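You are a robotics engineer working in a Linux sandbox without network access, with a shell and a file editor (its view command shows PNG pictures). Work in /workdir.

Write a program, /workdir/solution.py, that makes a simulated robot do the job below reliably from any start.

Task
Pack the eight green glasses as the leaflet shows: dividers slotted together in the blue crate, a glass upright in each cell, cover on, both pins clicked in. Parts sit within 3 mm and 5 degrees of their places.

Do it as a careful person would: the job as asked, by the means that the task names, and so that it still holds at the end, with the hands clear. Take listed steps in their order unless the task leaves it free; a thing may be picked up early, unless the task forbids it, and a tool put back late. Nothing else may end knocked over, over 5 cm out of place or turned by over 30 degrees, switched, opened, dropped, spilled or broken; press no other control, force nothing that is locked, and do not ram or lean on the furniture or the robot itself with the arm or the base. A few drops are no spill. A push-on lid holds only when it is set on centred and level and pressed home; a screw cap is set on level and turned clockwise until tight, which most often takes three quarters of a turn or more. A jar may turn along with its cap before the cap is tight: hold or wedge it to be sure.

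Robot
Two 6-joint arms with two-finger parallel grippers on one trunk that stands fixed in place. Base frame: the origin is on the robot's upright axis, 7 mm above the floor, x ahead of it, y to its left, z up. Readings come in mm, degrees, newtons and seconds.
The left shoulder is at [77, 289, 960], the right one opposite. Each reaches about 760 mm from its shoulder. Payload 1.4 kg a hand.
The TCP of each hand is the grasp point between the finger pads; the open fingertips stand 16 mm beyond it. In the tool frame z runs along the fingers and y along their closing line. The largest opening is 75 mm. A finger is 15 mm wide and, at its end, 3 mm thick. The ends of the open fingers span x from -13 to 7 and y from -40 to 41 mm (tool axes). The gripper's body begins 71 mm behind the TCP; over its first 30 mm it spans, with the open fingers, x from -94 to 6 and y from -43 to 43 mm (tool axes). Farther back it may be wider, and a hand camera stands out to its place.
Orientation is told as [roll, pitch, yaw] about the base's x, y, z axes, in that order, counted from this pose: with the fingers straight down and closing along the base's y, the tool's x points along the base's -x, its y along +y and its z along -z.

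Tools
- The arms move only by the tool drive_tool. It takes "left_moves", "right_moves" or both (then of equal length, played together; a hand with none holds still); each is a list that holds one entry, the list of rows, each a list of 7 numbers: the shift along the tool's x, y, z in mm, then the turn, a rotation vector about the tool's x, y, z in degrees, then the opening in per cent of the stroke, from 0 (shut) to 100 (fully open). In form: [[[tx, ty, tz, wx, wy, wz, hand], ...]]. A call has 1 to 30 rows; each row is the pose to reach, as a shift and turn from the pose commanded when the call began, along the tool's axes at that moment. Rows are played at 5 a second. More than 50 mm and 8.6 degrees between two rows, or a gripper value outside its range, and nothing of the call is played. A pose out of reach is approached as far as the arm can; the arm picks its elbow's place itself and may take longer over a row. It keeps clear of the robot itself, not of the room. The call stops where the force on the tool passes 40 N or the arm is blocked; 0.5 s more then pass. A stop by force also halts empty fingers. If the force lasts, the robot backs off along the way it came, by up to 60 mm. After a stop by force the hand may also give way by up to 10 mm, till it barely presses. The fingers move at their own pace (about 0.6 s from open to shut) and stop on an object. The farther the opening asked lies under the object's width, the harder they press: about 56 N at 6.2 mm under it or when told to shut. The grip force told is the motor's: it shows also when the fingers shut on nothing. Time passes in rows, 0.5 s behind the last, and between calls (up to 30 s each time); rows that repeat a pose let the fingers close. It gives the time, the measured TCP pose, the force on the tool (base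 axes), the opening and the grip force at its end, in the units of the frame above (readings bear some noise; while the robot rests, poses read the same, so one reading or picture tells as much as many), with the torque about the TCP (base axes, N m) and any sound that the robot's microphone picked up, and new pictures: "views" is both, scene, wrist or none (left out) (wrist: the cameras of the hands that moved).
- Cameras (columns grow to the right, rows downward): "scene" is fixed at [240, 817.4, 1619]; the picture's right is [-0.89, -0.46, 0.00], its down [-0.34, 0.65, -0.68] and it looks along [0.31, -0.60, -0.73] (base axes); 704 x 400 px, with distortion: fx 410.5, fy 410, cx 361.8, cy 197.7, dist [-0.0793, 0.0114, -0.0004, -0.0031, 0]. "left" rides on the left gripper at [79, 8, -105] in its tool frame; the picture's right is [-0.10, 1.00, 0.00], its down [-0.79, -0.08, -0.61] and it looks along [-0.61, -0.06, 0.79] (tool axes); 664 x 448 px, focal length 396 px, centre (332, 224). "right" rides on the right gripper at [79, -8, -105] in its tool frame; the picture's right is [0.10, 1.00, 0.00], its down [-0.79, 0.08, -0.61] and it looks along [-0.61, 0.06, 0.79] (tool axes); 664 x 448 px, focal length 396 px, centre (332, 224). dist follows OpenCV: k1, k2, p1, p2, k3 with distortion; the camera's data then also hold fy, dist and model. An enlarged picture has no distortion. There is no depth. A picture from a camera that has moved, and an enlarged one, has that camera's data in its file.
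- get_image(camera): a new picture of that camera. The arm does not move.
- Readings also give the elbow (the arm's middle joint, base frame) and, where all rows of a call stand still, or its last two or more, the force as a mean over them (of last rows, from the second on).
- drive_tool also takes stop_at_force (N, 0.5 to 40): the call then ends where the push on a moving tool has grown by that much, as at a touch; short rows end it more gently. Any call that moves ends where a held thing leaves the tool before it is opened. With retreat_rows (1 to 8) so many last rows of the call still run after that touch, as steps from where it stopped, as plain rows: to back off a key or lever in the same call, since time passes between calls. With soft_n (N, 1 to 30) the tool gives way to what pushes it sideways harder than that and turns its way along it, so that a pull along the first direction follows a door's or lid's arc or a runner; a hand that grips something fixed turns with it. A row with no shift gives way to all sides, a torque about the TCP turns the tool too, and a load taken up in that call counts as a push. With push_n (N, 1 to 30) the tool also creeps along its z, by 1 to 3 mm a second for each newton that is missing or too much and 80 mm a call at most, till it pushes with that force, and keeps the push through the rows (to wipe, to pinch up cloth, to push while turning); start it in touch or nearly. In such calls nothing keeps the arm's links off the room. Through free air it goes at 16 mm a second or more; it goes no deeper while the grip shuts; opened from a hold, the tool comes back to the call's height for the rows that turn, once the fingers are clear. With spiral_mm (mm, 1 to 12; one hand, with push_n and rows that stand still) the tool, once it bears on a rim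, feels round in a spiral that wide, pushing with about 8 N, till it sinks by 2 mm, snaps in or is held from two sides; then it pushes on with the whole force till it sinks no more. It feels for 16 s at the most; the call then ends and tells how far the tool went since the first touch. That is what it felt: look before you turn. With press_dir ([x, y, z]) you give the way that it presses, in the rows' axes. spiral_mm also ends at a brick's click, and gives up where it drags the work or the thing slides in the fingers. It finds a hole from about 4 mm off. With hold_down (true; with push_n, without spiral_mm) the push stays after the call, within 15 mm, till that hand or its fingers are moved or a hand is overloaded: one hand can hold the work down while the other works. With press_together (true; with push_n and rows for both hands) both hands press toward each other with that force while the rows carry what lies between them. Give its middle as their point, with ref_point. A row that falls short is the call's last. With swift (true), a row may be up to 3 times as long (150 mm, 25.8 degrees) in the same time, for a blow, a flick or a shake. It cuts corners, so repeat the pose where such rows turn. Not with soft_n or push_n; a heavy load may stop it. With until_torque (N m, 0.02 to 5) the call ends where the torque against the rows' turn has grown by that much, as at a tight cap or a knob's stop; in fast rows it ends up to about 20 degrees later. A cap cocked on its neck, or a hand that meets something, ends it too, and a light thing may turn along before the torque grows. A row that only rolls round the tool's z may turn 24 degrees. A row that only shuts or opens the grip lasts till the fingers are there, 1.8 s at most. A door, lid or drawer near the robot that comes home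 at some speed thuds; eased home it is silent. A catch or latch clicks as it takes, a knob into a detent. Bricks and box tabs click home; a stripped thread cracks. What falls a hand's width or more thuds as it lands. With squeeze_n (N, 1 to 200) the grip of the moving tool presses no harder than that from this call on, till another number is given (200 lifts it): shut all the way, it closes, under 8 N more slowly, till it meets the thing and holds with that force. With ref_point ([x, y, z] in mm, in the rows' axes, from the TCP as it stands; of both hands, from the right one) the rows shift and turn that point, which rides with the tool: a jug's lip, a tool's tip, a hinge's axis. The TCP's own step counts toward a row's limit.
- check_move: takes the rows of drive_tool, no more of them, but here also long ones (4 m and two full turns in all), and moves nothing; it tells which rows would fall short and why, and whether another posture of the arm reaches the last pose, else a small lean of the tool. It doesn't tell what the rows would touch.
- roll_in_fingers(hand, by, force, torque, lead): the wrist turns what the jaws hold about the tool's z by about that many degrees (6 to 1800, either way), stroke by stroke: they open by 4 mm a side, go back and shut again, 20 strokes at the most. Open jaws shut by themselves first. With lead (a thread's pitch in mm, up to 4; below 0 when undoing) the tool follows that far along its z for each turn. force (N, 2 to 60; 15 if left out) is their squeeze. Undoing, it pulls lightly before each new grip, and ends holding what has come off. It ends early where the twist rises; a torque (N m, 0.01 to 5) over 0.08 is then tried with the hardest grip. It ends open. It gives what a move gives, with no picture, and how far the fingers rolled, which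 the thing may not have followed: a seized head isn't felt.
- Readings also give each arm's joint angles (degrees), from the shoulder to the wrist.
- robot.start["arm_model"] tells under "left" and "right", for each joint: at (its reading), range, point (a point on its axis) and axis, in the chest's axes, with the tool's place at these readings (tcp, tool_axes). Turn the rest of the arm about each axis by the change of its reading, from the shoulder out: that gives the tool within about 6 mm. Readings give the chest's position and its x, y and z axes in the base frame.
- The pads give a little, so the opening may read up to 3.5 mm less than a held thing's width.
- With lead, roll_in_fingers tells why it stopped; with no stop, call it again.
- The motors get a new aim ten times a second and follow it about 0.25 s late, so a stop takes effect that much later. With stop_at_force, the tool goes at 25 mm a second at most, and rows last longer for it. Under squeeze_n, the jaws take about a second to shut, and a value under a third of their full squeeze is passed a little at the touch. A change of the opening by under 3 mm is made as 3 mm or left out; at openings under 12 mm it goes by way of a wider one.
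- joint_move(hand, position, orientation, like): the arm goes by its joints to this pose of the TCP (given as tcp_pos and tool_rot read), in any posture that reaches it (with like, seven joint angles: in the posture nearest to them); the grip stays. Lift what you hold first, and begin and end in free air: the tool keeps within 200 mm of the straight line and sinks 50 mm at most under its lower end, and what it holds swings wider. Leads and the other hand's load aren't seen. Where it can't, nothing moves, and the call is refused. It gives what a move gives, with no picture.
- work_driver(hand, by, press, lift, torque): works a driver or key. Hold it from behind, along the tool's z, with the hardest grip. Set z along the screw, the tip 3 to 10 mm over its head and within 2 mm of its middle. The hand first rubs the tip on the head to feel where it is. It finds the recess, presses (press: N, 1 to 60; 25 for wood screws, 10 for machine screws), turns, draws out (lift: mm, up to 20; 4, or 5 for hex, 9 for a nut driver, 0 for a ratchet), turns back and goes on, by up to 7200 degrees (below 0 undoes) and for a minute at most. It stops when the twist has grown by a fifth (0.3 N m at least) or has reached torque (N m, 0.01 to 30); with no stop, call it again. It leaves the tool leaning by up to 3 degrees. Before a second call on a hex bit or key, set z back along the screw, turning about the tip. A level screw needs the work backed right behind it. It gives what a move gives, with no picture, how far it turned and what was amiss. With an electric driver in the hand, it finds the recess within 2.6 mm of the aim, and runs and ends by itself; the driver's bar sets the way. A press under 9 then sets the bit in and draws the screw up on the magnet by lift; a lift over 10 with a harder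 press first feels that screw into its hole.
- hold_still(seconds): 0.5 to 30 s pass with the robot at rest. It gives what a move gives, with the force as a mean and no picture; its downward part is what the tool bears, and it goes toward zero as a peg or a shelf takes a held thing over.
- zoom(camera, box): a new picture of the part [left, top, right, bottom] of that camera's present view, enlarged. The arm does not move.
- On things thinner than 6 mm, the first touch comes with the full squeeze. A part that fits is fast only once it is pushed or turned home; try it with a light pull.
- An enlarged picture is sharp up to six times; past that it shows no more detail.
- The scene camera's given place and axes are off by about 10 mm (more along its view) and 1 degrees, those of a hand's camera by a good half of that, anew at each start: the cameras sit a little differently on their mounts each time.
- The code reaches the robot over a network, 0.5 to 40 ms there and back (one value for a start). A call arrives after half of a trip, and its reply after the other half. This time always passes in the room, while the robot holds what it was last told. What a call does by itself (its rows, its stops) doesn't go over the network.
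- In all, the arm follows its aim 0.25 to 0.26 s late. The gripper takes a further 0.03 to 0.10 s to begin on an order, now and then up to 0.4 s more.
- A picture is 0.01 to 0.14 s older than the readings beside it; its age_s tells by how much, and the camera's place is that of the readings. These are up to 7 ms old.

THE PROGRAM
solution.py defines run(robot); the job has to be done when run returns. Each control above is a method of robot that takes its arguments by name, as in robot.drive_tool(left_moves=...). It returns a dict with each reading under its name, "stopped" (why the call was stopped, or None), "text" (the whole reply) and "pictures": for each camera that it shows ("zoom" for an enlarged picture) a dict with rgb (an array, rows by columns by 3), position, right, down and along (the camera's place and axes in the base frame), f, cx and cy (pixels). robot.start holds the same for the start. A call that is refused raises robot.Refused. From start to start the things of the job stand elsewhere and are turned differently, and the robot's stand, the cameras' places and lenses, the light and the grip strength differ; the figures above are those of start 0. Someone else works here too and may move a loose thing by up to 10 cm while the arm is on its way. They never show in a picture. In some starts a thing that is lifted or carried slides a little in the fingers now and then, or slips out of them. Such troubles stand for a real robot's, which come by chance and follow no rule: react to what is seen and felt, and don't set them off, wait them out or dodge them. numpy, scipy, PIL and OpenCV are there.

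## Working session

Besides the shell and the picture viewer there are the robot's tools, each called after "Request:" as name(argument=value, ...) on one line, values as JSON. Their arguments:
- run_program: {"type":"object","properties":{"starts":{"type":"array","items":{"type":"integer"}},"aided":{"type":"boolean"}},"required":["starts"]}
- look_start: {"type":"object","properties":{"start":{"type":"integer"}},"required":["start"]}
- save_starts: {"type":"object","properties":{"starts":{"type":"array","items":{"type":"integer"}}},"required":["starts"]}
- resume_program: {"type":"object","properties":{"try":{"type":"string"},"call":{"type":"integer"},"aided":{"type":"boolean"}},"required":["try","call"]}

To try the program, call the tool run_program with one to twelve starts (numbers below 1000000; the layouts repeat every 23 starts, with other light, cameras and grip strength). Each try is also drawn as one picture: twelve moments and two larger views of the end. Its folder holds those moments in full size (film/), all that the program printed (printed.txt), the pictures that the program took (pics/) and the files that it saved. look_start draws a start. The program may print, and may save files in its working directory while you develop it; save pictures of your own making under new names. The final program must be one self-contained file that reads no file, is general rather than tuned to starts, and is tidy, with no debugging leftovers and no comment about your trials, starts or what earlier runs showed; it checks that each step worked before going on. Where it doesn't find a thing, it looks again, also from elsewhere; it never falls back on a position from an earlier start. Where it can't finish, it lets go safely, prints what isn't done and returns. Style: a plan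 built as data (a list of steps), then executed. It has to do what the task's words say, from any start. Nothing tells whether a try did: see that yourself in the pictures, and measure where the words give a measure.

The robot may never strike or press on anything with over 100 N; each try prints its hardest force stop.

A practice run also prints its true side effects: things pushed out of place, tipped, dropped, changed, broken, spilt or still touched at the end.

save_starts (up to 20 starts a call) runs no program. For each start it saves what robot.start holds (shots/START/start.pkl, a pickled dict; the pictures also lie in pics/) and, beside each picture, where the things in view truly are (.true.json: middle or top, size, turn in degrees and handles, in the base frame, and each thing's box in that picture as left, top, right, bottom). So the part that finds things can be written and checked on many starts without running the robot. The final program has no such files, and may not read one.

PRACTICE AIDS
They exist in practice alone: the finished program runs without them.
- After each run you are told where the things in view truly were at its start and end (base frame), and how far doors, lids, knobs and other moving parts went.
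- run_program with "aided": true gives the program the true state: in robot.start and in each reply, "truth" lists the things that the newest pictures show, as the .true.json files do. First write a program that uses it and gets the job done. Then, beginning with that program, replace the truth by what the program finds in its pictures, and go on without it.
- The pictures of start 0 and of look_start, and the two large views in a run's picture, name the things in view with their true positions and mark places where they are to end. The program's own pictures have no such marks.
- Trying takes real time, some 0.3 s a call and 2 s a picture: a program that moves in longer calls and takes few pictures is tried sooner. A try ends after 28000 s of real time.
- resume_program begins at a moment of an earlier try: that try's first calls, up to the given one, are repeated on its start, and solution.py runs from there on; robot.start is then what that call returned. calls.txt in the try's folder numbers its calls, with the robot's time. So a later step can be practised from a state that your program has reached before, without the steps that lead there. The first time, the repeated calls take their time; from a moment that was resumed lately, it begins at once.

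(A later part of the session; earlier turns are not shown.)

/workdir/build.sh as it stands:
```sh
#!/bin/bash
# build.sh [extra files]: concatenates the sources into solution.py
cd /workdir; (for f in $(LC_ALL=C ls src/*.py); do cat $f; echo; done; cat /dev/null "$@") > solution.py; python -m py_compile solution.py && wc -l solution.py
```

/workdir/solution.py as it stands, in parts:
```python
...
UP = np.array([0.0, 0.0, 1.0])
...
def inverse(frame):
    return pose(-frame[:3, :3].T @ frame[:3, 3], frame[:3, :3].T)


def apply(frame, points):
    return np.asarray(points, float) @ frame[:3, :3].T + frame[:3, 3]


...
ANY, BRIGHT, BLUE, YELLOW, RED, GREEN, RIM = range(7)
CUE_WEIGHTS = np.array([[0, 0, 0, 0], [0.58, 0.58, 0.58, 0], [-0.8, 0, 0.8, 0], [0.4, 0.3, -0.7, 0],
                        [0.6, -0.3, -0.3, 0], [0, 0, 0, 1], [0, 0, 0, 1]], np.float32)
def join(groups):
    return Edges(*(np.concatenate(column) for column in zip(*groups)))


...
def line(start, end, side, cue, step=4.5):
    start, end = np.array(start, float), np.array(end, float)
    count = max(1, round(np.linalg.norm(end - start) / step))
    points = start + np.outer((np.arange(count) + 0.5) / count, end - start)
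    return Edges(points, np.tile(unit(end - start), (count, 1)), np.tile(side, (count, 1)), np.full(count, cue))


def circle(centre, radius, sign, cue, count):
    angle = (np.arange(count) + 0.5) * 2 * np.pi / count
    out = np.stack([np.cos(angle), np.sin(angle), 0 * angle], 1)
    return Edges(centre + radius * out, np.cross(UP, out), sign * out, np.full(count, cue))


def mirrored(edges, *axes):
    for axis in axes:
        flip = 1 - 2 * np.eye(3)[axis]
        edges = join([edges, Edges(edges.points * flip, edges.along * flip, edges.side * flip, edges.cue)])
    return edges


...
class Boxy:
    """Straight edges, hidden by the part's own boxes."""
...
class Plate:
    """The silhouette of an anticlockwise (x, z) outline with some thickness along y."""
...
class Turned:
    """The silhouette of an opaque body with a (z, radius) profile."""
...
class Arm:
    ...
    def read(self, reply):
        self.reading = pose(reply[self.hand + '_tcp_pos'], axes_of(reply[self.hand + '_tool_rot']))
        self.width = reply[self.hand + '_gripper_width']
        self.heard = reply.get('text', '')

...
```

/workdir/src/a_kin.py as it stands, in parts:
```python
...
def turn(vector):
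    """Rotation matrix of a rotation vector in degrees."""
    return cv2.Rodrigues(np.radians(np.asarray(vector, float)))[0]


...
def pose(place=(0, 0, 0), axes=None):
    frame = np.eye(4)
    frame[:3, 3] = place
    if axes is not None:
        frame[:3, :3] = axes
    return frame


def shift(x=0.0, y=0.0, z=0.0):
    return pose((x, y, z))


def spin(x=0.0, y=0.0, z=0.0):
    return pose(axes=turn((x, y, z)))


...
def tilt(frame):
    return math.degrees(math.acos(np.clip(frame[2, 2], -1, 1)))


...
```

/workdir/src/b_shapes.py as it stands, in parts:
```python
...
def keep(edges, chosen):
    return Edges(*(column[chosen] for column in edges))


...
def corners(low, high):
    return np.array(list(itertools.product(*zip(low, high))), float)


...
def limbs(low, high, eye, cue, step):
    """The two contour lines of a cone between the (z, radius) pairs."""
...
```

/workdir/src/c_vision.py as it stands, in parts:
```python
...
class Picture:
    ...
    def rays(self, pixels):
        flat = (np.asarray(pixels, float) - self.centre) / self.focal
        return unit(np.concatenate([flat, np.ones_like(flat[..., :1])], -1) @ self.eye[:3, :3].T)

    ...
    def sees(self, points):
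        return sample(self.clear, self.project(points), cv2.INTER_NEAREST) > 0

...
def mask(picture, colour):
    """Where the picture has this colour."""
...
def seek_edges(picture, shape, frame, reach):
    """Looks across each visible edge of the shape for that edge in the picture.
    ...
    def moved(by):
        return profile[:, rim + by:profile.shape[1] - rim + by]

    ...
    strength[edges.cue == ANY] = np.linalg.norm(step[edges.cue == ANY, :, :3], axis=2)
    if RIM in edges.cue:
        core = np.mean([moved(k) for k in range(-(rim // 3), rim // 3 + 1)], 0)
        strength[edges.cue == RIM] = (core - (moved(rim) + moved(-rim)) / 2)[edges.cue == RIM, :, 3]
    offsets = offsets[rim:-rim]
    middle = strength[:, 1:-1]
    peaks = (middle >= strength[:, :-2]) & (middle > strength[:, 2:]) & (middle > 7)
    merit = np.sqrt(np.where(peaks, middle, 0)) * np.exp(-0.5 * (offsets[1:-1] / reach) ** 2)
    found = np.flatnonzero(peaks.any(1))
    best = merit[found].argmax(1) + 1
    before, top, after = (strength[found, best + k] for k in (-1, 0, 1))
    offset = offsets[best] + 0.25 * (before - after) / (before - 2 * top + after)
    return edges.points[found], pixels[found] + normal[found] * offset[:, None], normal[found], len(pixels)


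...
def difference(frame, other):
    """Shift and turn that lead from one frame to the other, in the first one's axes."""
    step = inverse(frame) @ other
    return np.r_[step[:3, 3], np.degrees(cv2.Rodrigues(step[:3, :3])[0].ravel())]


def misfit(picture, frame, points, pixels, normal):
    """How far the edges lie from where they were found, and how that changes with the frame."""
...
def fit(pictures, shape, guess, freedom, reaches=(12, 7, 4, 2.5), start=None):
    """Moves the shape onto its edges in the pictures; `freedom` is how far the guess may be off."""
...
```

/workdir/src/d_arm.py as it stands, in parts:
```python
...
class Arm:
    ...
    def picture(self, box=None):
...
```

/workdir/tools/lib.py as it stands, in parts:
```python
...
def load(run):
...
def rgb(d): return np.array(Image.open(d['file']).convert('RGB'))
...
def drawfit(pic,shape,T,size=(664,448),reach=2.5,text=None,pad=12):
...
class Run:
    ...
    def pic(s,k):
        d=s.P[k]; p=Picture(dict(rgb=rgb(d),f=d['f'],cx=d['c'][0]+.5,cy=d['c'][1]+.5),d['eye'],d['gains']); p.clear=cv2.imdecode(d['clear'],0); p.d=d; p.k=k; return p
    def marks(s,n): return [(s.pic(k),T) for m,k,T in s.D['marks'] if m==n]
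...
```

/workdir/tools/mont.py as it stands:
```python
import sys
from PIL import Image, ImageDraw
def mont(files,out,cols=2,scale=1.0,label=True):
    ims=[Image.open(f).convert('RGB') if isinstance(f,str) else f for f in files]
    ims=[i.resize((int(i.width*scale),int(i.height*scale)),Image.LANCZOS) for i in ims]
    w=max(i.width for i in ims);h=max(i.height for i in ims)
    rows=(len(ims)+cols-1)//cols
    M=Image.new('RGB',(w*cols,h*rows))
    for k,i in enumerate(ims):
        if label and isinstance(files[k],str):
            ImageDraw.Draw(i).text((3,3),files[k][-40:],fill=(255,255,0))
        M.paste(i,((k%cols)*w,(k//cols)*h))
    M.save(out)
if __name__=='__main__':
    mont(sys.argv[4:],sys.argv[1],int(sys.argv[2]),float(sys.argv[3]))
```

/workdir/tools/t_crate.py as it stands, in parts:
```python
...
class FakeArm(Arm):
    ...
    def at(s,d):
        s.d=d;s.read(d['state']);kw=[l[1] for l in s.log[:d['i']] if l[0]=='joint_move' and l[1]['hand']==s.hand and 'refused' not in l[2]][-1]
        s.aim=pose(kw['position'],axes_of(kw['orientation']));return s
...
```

View /workdir/view/a.png

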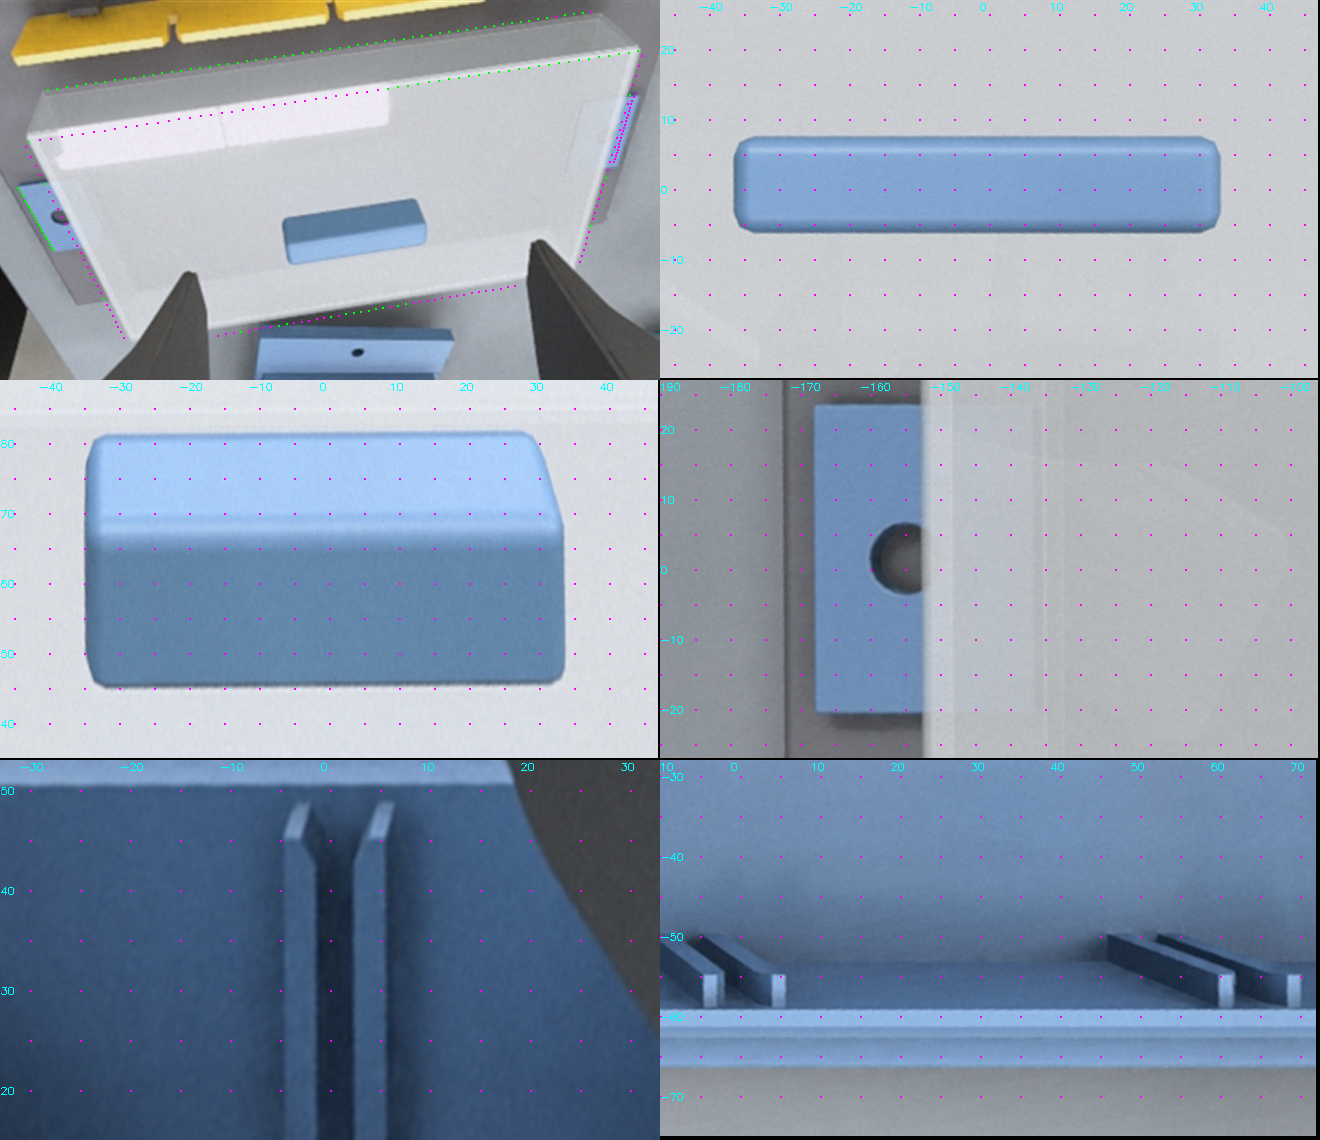

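```bash
cd /workdir
python - <<'EOF'
s=open('src/c_vision.py').read()
s=s.replace('''    found = np.flatnonzero(peaks.any(1))
''','''    outside = np.einsum('nmc,nc->nm', moved(-4), CUE_WEIGHTS[edges.cue] * (edges.cue == YELLOW)[:, None])
    merit /= 1 + (np.maximum(outside[:, 1:-1], 0) / 15) ** 2
    found = np.flatnonzero(peaks.any(1))
''')
open('src/c_vision.py','w').write(s)
EOF
cat > tools/dims.py <<'EOF'
from lib import *
def parfit(make,P,free,groups,freedom,its=((8,5,3),(5,3),(3,2.5),(3,2.5),(2.5,))):
    for reaches in its:
        sh=make(P);A=[];b=[];shares=[]
        alts=[make({**P,k:P[k]+1e-4}) for k in free]
        for g in groups:
            f=fit(g['pics'],sh,g['guess'],freedom,reaches,g.get('T'));g['T']=T=f.frame;shares.append(f.share);JJ=[np.diag(1/np.array(freedom))];GG=[np.zeros((6,len(free)))];ee=[-difference(g['guess'],T)/freedom]
            for p in g['pics']:
                e=seek_edges(p,sh,T,reaches[0])
                if not e: continue
                eye=apply(inverse(T),p.eye[:3,3]);er,J=misfit(p,T,*e[:3]);G=[]
                for a in alts:
                    Q=a(eye).points;D=Q[[np.linalg.norm(Q-x,axis=1).argmin() for x in e[0]]]-e[0];D[np.linalg.norm(D,axis=1)>.01]=0;G.append((D*J[:,:3]).sum(1)/1e-4)
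                w=1/(1+(er*3/reaches[0])**2);JJ.append(J*w[:,None]);GG.append(np.array(G).T*w[:,None]);ee.append(er*w)
            J,G,er=map(np.concatenate,(JJ,GG,ee));pi=np.linalg.pinv(J);A.append(G-J@(pi@G));b.append(er-J@(pi@er))
        x=np.linalg.lstsq(np.concatenate(A+[np.eye(len(free))*.3]),np.concatenate(b+[np.zeros(len(free))]),rcond=None)[0]
        for k,d in zip(free,x): P[k]+=d
    print(np.array(shares),{k:round(float(P[k]),2) for k in free});return make(P)
def cover(P):
    g=type('P',(),P)
    E=mirrored(join([line((0,g.W,g.H),(g.L-1,g.W,g.H),(0,-1,0),BRIGHT),line((g.L,0,g.H),(g.L,g.W-1,g.H),(-1,0,0),BRIGHT),line((0,g.W,0),(g.L-1,g.W,0),UP,ANY,9),
        line((165.5,0,g.t),(165.5,g.tw-1,g.t),(-1,0,0),BLUE,2),line((g.L+2,g.tw,g.t),(164,g.tw,g.t),(0,-1,0),BLUE,2)]),0,1)
    E=join([E,mirrored(circle(np.array([g.hx,0,g.t]),g.hr,1,BLUE,12),0)])
    body=Boxy(E,np.array([[(-g.L,-g.W,0),(g.L,g.W,g.H)],[(-g.a,-g.b,g.H),(g.a,g.b,g.top)]]));h=Plate([(-g.a,g.hb),(g.a,g.hb),(g.a,g.top),(-g.a,g.top)],g.b,BLUE)
    return lambda eye:join([body(eye),h(eye)])
def glass(P):
    g=type('P',(),P);E=join([circle(UP*66,g.R,1,RIM,48),circle(UP*g.zb,g.rb,-1,GREEN,30)])
    return lambda eye:E
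def pin(P):
    g=type('P',(),P);return Turned([(0,g.r0),(g.z1,g.r1),(g.z2,g.r1),(g.z2+.01,g.r2),(g.z3,g.r2),(g.z4,g.r3),(g.z5,g.r3),(g.z6,g.r4),(g.z7-1,g.r4),(g.z7,g.r4-1)],RED)
if __name__=='__main__':
    R=Run('3');ps=R.marks('cover');G=[dict(pics=[p for p,_ in ps],guess=ps[0][1])]
    P=dict(L=133.,W=65.,H=43.,t=4.,tw=22.,hx=152.4,hr=5.,a=34.,b=7.,top=65.,hb=43.);sh=parfit(cover,P,list(P),G,(5,5,2,.5,.5,3))
    ims=[drawfit(p,sh,G[0]['T'],(660,400)) for p,_ in ps];print(difference(G[0]['guess'],G[0]['T']))
    Z=R.marks('closez');C=R.marks('close');G=[dict(pics=[p,z[0]],guess=T) for (p,T),z in zip(C[:4],Z)];del G[2]
    P=dict(R=23.,zb=5.,rb=18.);sh=parfit(glass,P,list(P),G,(5,5,1,.3,.3,1),((14,8,5),(8,5,3),(5,3),(3,2.5),(3,2.5)));print([difference(g['guess'],g['T']) for g in G])
    ims+=[drawfit(g['pics'][1],sh,g['T'],(660,400),pad=60) for g in G[:2]]
    ims+=[Image.fromarray(z[0].rgb[24:424]) for z in Z[4:]]
    mont(ims,'view/a.png',2)
EOF
python tools/dims.py
```

```text
[0.78] {'L': 133.95, 'W': 66.27, 'H': 38.81, 't': 2.27, 'tw': 22.2, 'hx': 152.28, 'hr': 4.42, 'a': 34.4, 'b': 6.6, 'top': 62.97, 'hb': 43.13}
[-1.07  1.66  2.4  -0.14  0.04 -0.2 ]
[0.77 0.73 0.79] {'R': 23.3, 'zb': 12.61, 'rb': 19.17}
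[array([ 0.54,  2.11,  0.35, -0.02, -0.15, -0.  ]), array([-2.91,  0.17,  0.24,  0.1 , -0.2 , -0.  ]), array([ 0.31,  2.27, -0.37,  0.02, -0.01,  0.  ])]
```

View /workdir/view/a.png

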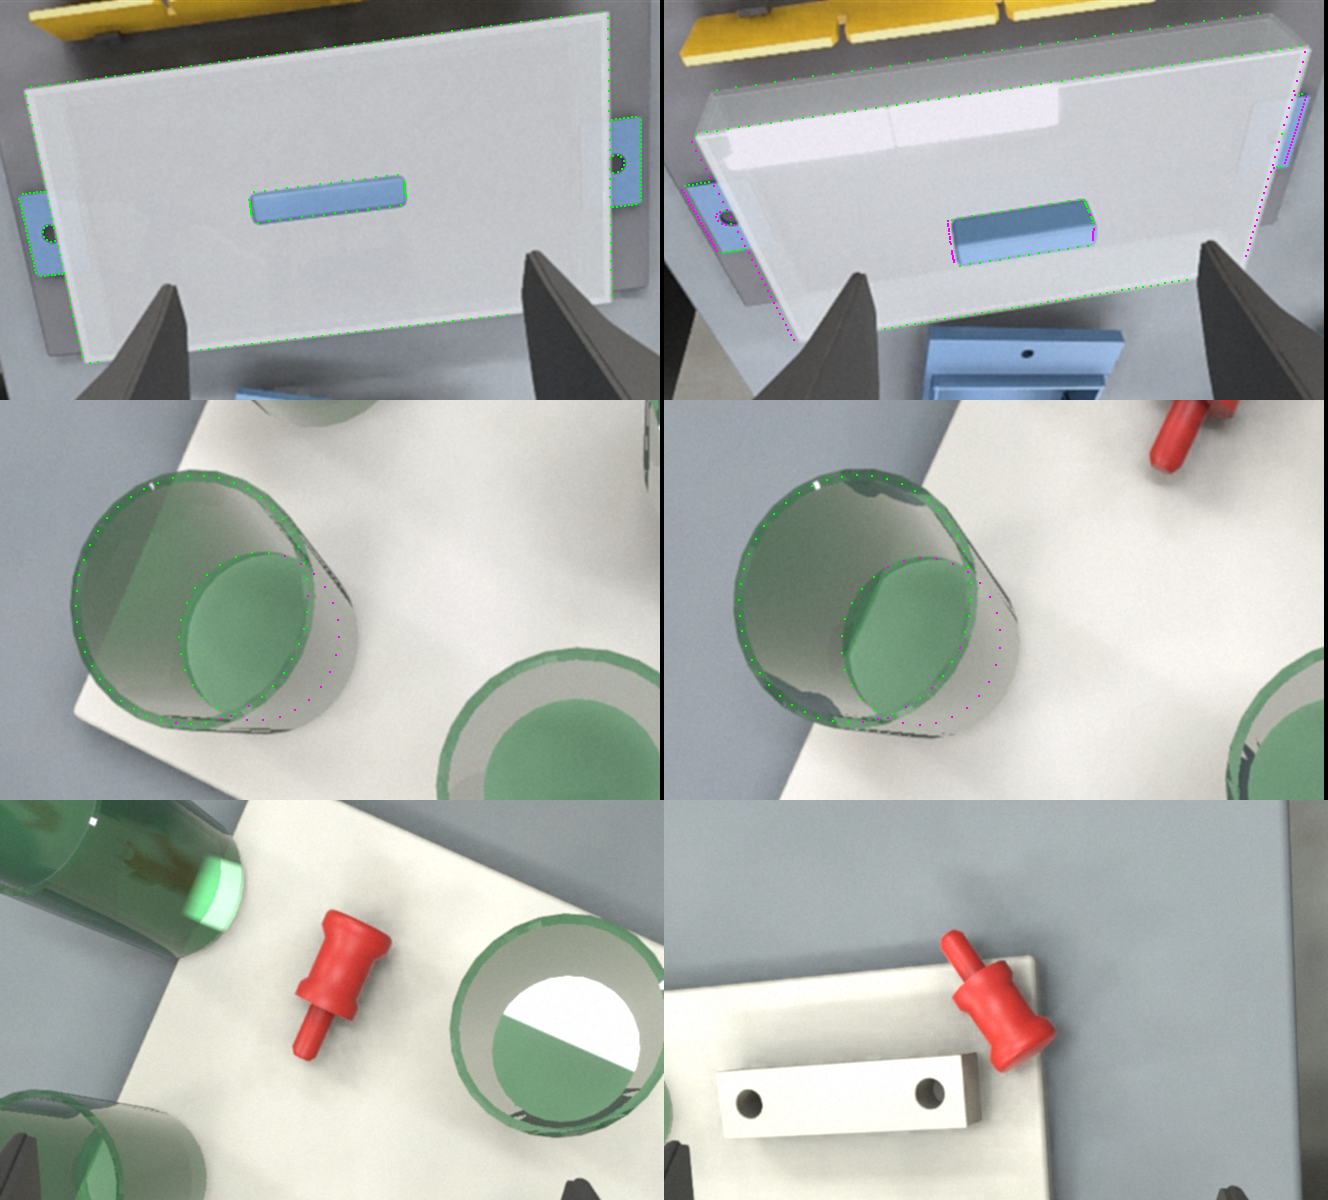

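```bash
cd /workdir && cat > tools/dims2.py <<'EOF'
from dims import *
from t_crate import FakeArm
cal=pickle.load(open('/tmp/cal009.pkl','rb'));R=Run('3')
P=dict(L=133.5,W=66.,H=41.,t=3.,tw=22.,hx=152.4,hr=4.6,a=34.,b=6.6,top=64.,hb=43.);G=[dict(pics=[p],guess=T) for p,T in R.marks('cover')]
for s in (4,6,7,11):
    run=f'runs/009_start{s}';log,ds=load(run);A=FakeArm(log,ds,'left');A.errors,A.mount,C=cal[run,'left'];dd=[d for d in ds if d['cam']=='left' and d['i']>0]
    c=[t for t in dd[7]['truth'] if 'blue glass' in t['name']][0];A.room=pose(np.array(c['centre'])-[0,0,23]-C[:3,3])
    for d in dd[-2:]:
        t=[t for t in d['truth'] if 'cover' in t['name']][0];G.append(dict(pics=[A.at(d).picture()],guess=pose((*t['centre'][:2],t['foot_top_z'][0]),turn((0,0,t['yaw'])))))
sh=parfit(cover,P,list(P),G,(8,8,5,1,1,3),((14,10,8,5,3),(5,3),(3,2.5),(3,2.5),(2.5,)));print(np.array([difference(g['guess'],g['T']) for g in G]))
def glass2(P):
    g=type('P',(),P)
    def sh(eye):
        fl=circle(UP*g.zb,g.rb,-1,GREEN,30);at=fl.points+(eye-fl.points)*(66-g.zb)/(eye[2]-g.zb);foot=circle(UP*0,g.rf,-1,ANY,30)
        return join([circle(UP*66,g.R,1,RIM,48),keep(fl,np.hypot(*at.T[:2])<20),keep(foot,((foot.points-eye)*foot.side).sum(1)>.06*eye[2])]+limbs((4,g.rf+.2),(58,g.rt),eye,ANY,5))
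    return sh
Z=R.marks('closez');C=R.marks('close');G=[dict(pics=[p,z[0]],guess=T) for (p,T),z in zip(C[:4],Z)];del G[2]
for p,_ in C:
    for t in p.d['truth']:
        T=pose((*t['centre'][:2],t['foot_top_z'][0]))
        if 'dessert' in t['name'] and t['tilt']==0 and p.sees(apply(T,corners((-20,-20,0),(20,20,66)))).all(): G.append(dict(pics=[p],guess=T))
P=dict(R=23.3,zb=12.,rb=19.,rf=20.5,rt=24.);sh=parfit(glass2,P,list(P),G,(5,5,.5,.2,.2,1),((10,8,5),(8,5,3),(5,3),(3,2.5),(3,2.5)))
ims=[drawfit(g['pics'][-1],sh,g['T'],(330,330),pad=20) for g in G[:1]+G[4:20:5]][:4]
P=dict(r0=2.,r1=3.5,z1=2.5,z2=16.,r2=9.,z3=19.,z4=23.,r3=7.7,z5=34.,z6=38.,r4=10.5,z7=42.);G=[]
for (p,T),(z,_) in zip(C[4:],Z[4:]):
    ys,xs=np.nonzero(mask(z,'red'));r=z.rays([xs.mean(),ys.mean()]);X=z.eye[:3,3]+r*(T[2,3]+9.5-z.eye[2,3])/r[2]
    f=max((fit([p],pin(P),pose(X)@spin(z=a)@spin(y=86)@shift(z=-26),(1,3,3,10,2,1),(8,5,3,2.5)) for a in range(0,360,30)),key=lambda f:f.share);G.append(dict(pics=[z],guess=f.frame))
sh=parfit(pin,P,[k for k in P if k!='z7'],G,(10,3,3,10,3,1));print([(tilt(g['T']),difference(g['guess'],g['T'])) for g in G])
ims+=[drawfit(g['pics'][-1],sh,g['T'],(330,330),pad=20) for g in G];mont(ims,'view/a.png',4)
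EOF
python tools/dims2.py
```

```text
[1.   0.98 0.94 1.   0.9  0.98 1.   1.   0.91 1.  ] {'L': 133.81, 'W': 66.11, 'H': 39.86, 't': 3.0, 'tw': 22.14, 'hx': 152.35, 'hr': 4.59, 'a': 34.1, 'b': 6.34, 'top': 63.72, 'hb': 43.5}
[[-1.05  1.85  1.71  0.24  0.09 -0.16]
 [ 0.69  1.18  1.3  -0.61 -0.31 -0.08]
 [ 0.53 -1.54 -0.12  0.11  0.07  0.58]
 [-2.12  1.16  0.89  0.01  0.25  0.57]
 [-0.66 -1.42  1.46  0.36  0.22  0.53]
 [-0.95  0.46  2.12 -0.05  0.08  0.55]
 [-0.27  0.44 -0.88 -0.01  0.03  0.03]
 [-0.55  0.42 -0.63 -0.15  0.33  0.14]
 [ 1.85 -1.52  0.89  0.11 -0.25 -0.2 ]
 [ 2.42  0.71  0.9   0.21 -0.04 -0.15]]
[0.96 0.94 0.97 1.   0.96 0.97 0.99 0.91 0.73 0.89 0.83 1.   0.96 0.89 0.8  0.69 0.9 ] {'R': 23.26, 'zb': 10.61, 'rb': 19.62, 'rf': 21.82, 'rt': 24.33}
[0.92 1.  ] {'r0': 2.59, 'r1': 3.82, 'z1': 1.85, 'z2': 16.05, 'r2': 9.29, 'z3': 19.4, 'z4': 22.47, 'r3': 7.84, 'z5': 33.82, 'z6': 37.34, 'r4': 10.34}
[(86.6929676171629, array([-5.09, -1.69,  0.08, -0.24,  0.14,  0.  ])), (87.0048897195735, array([-5.81,  1.31,  1.6 , -0.18, -0.1 , -0.  ]))]
```

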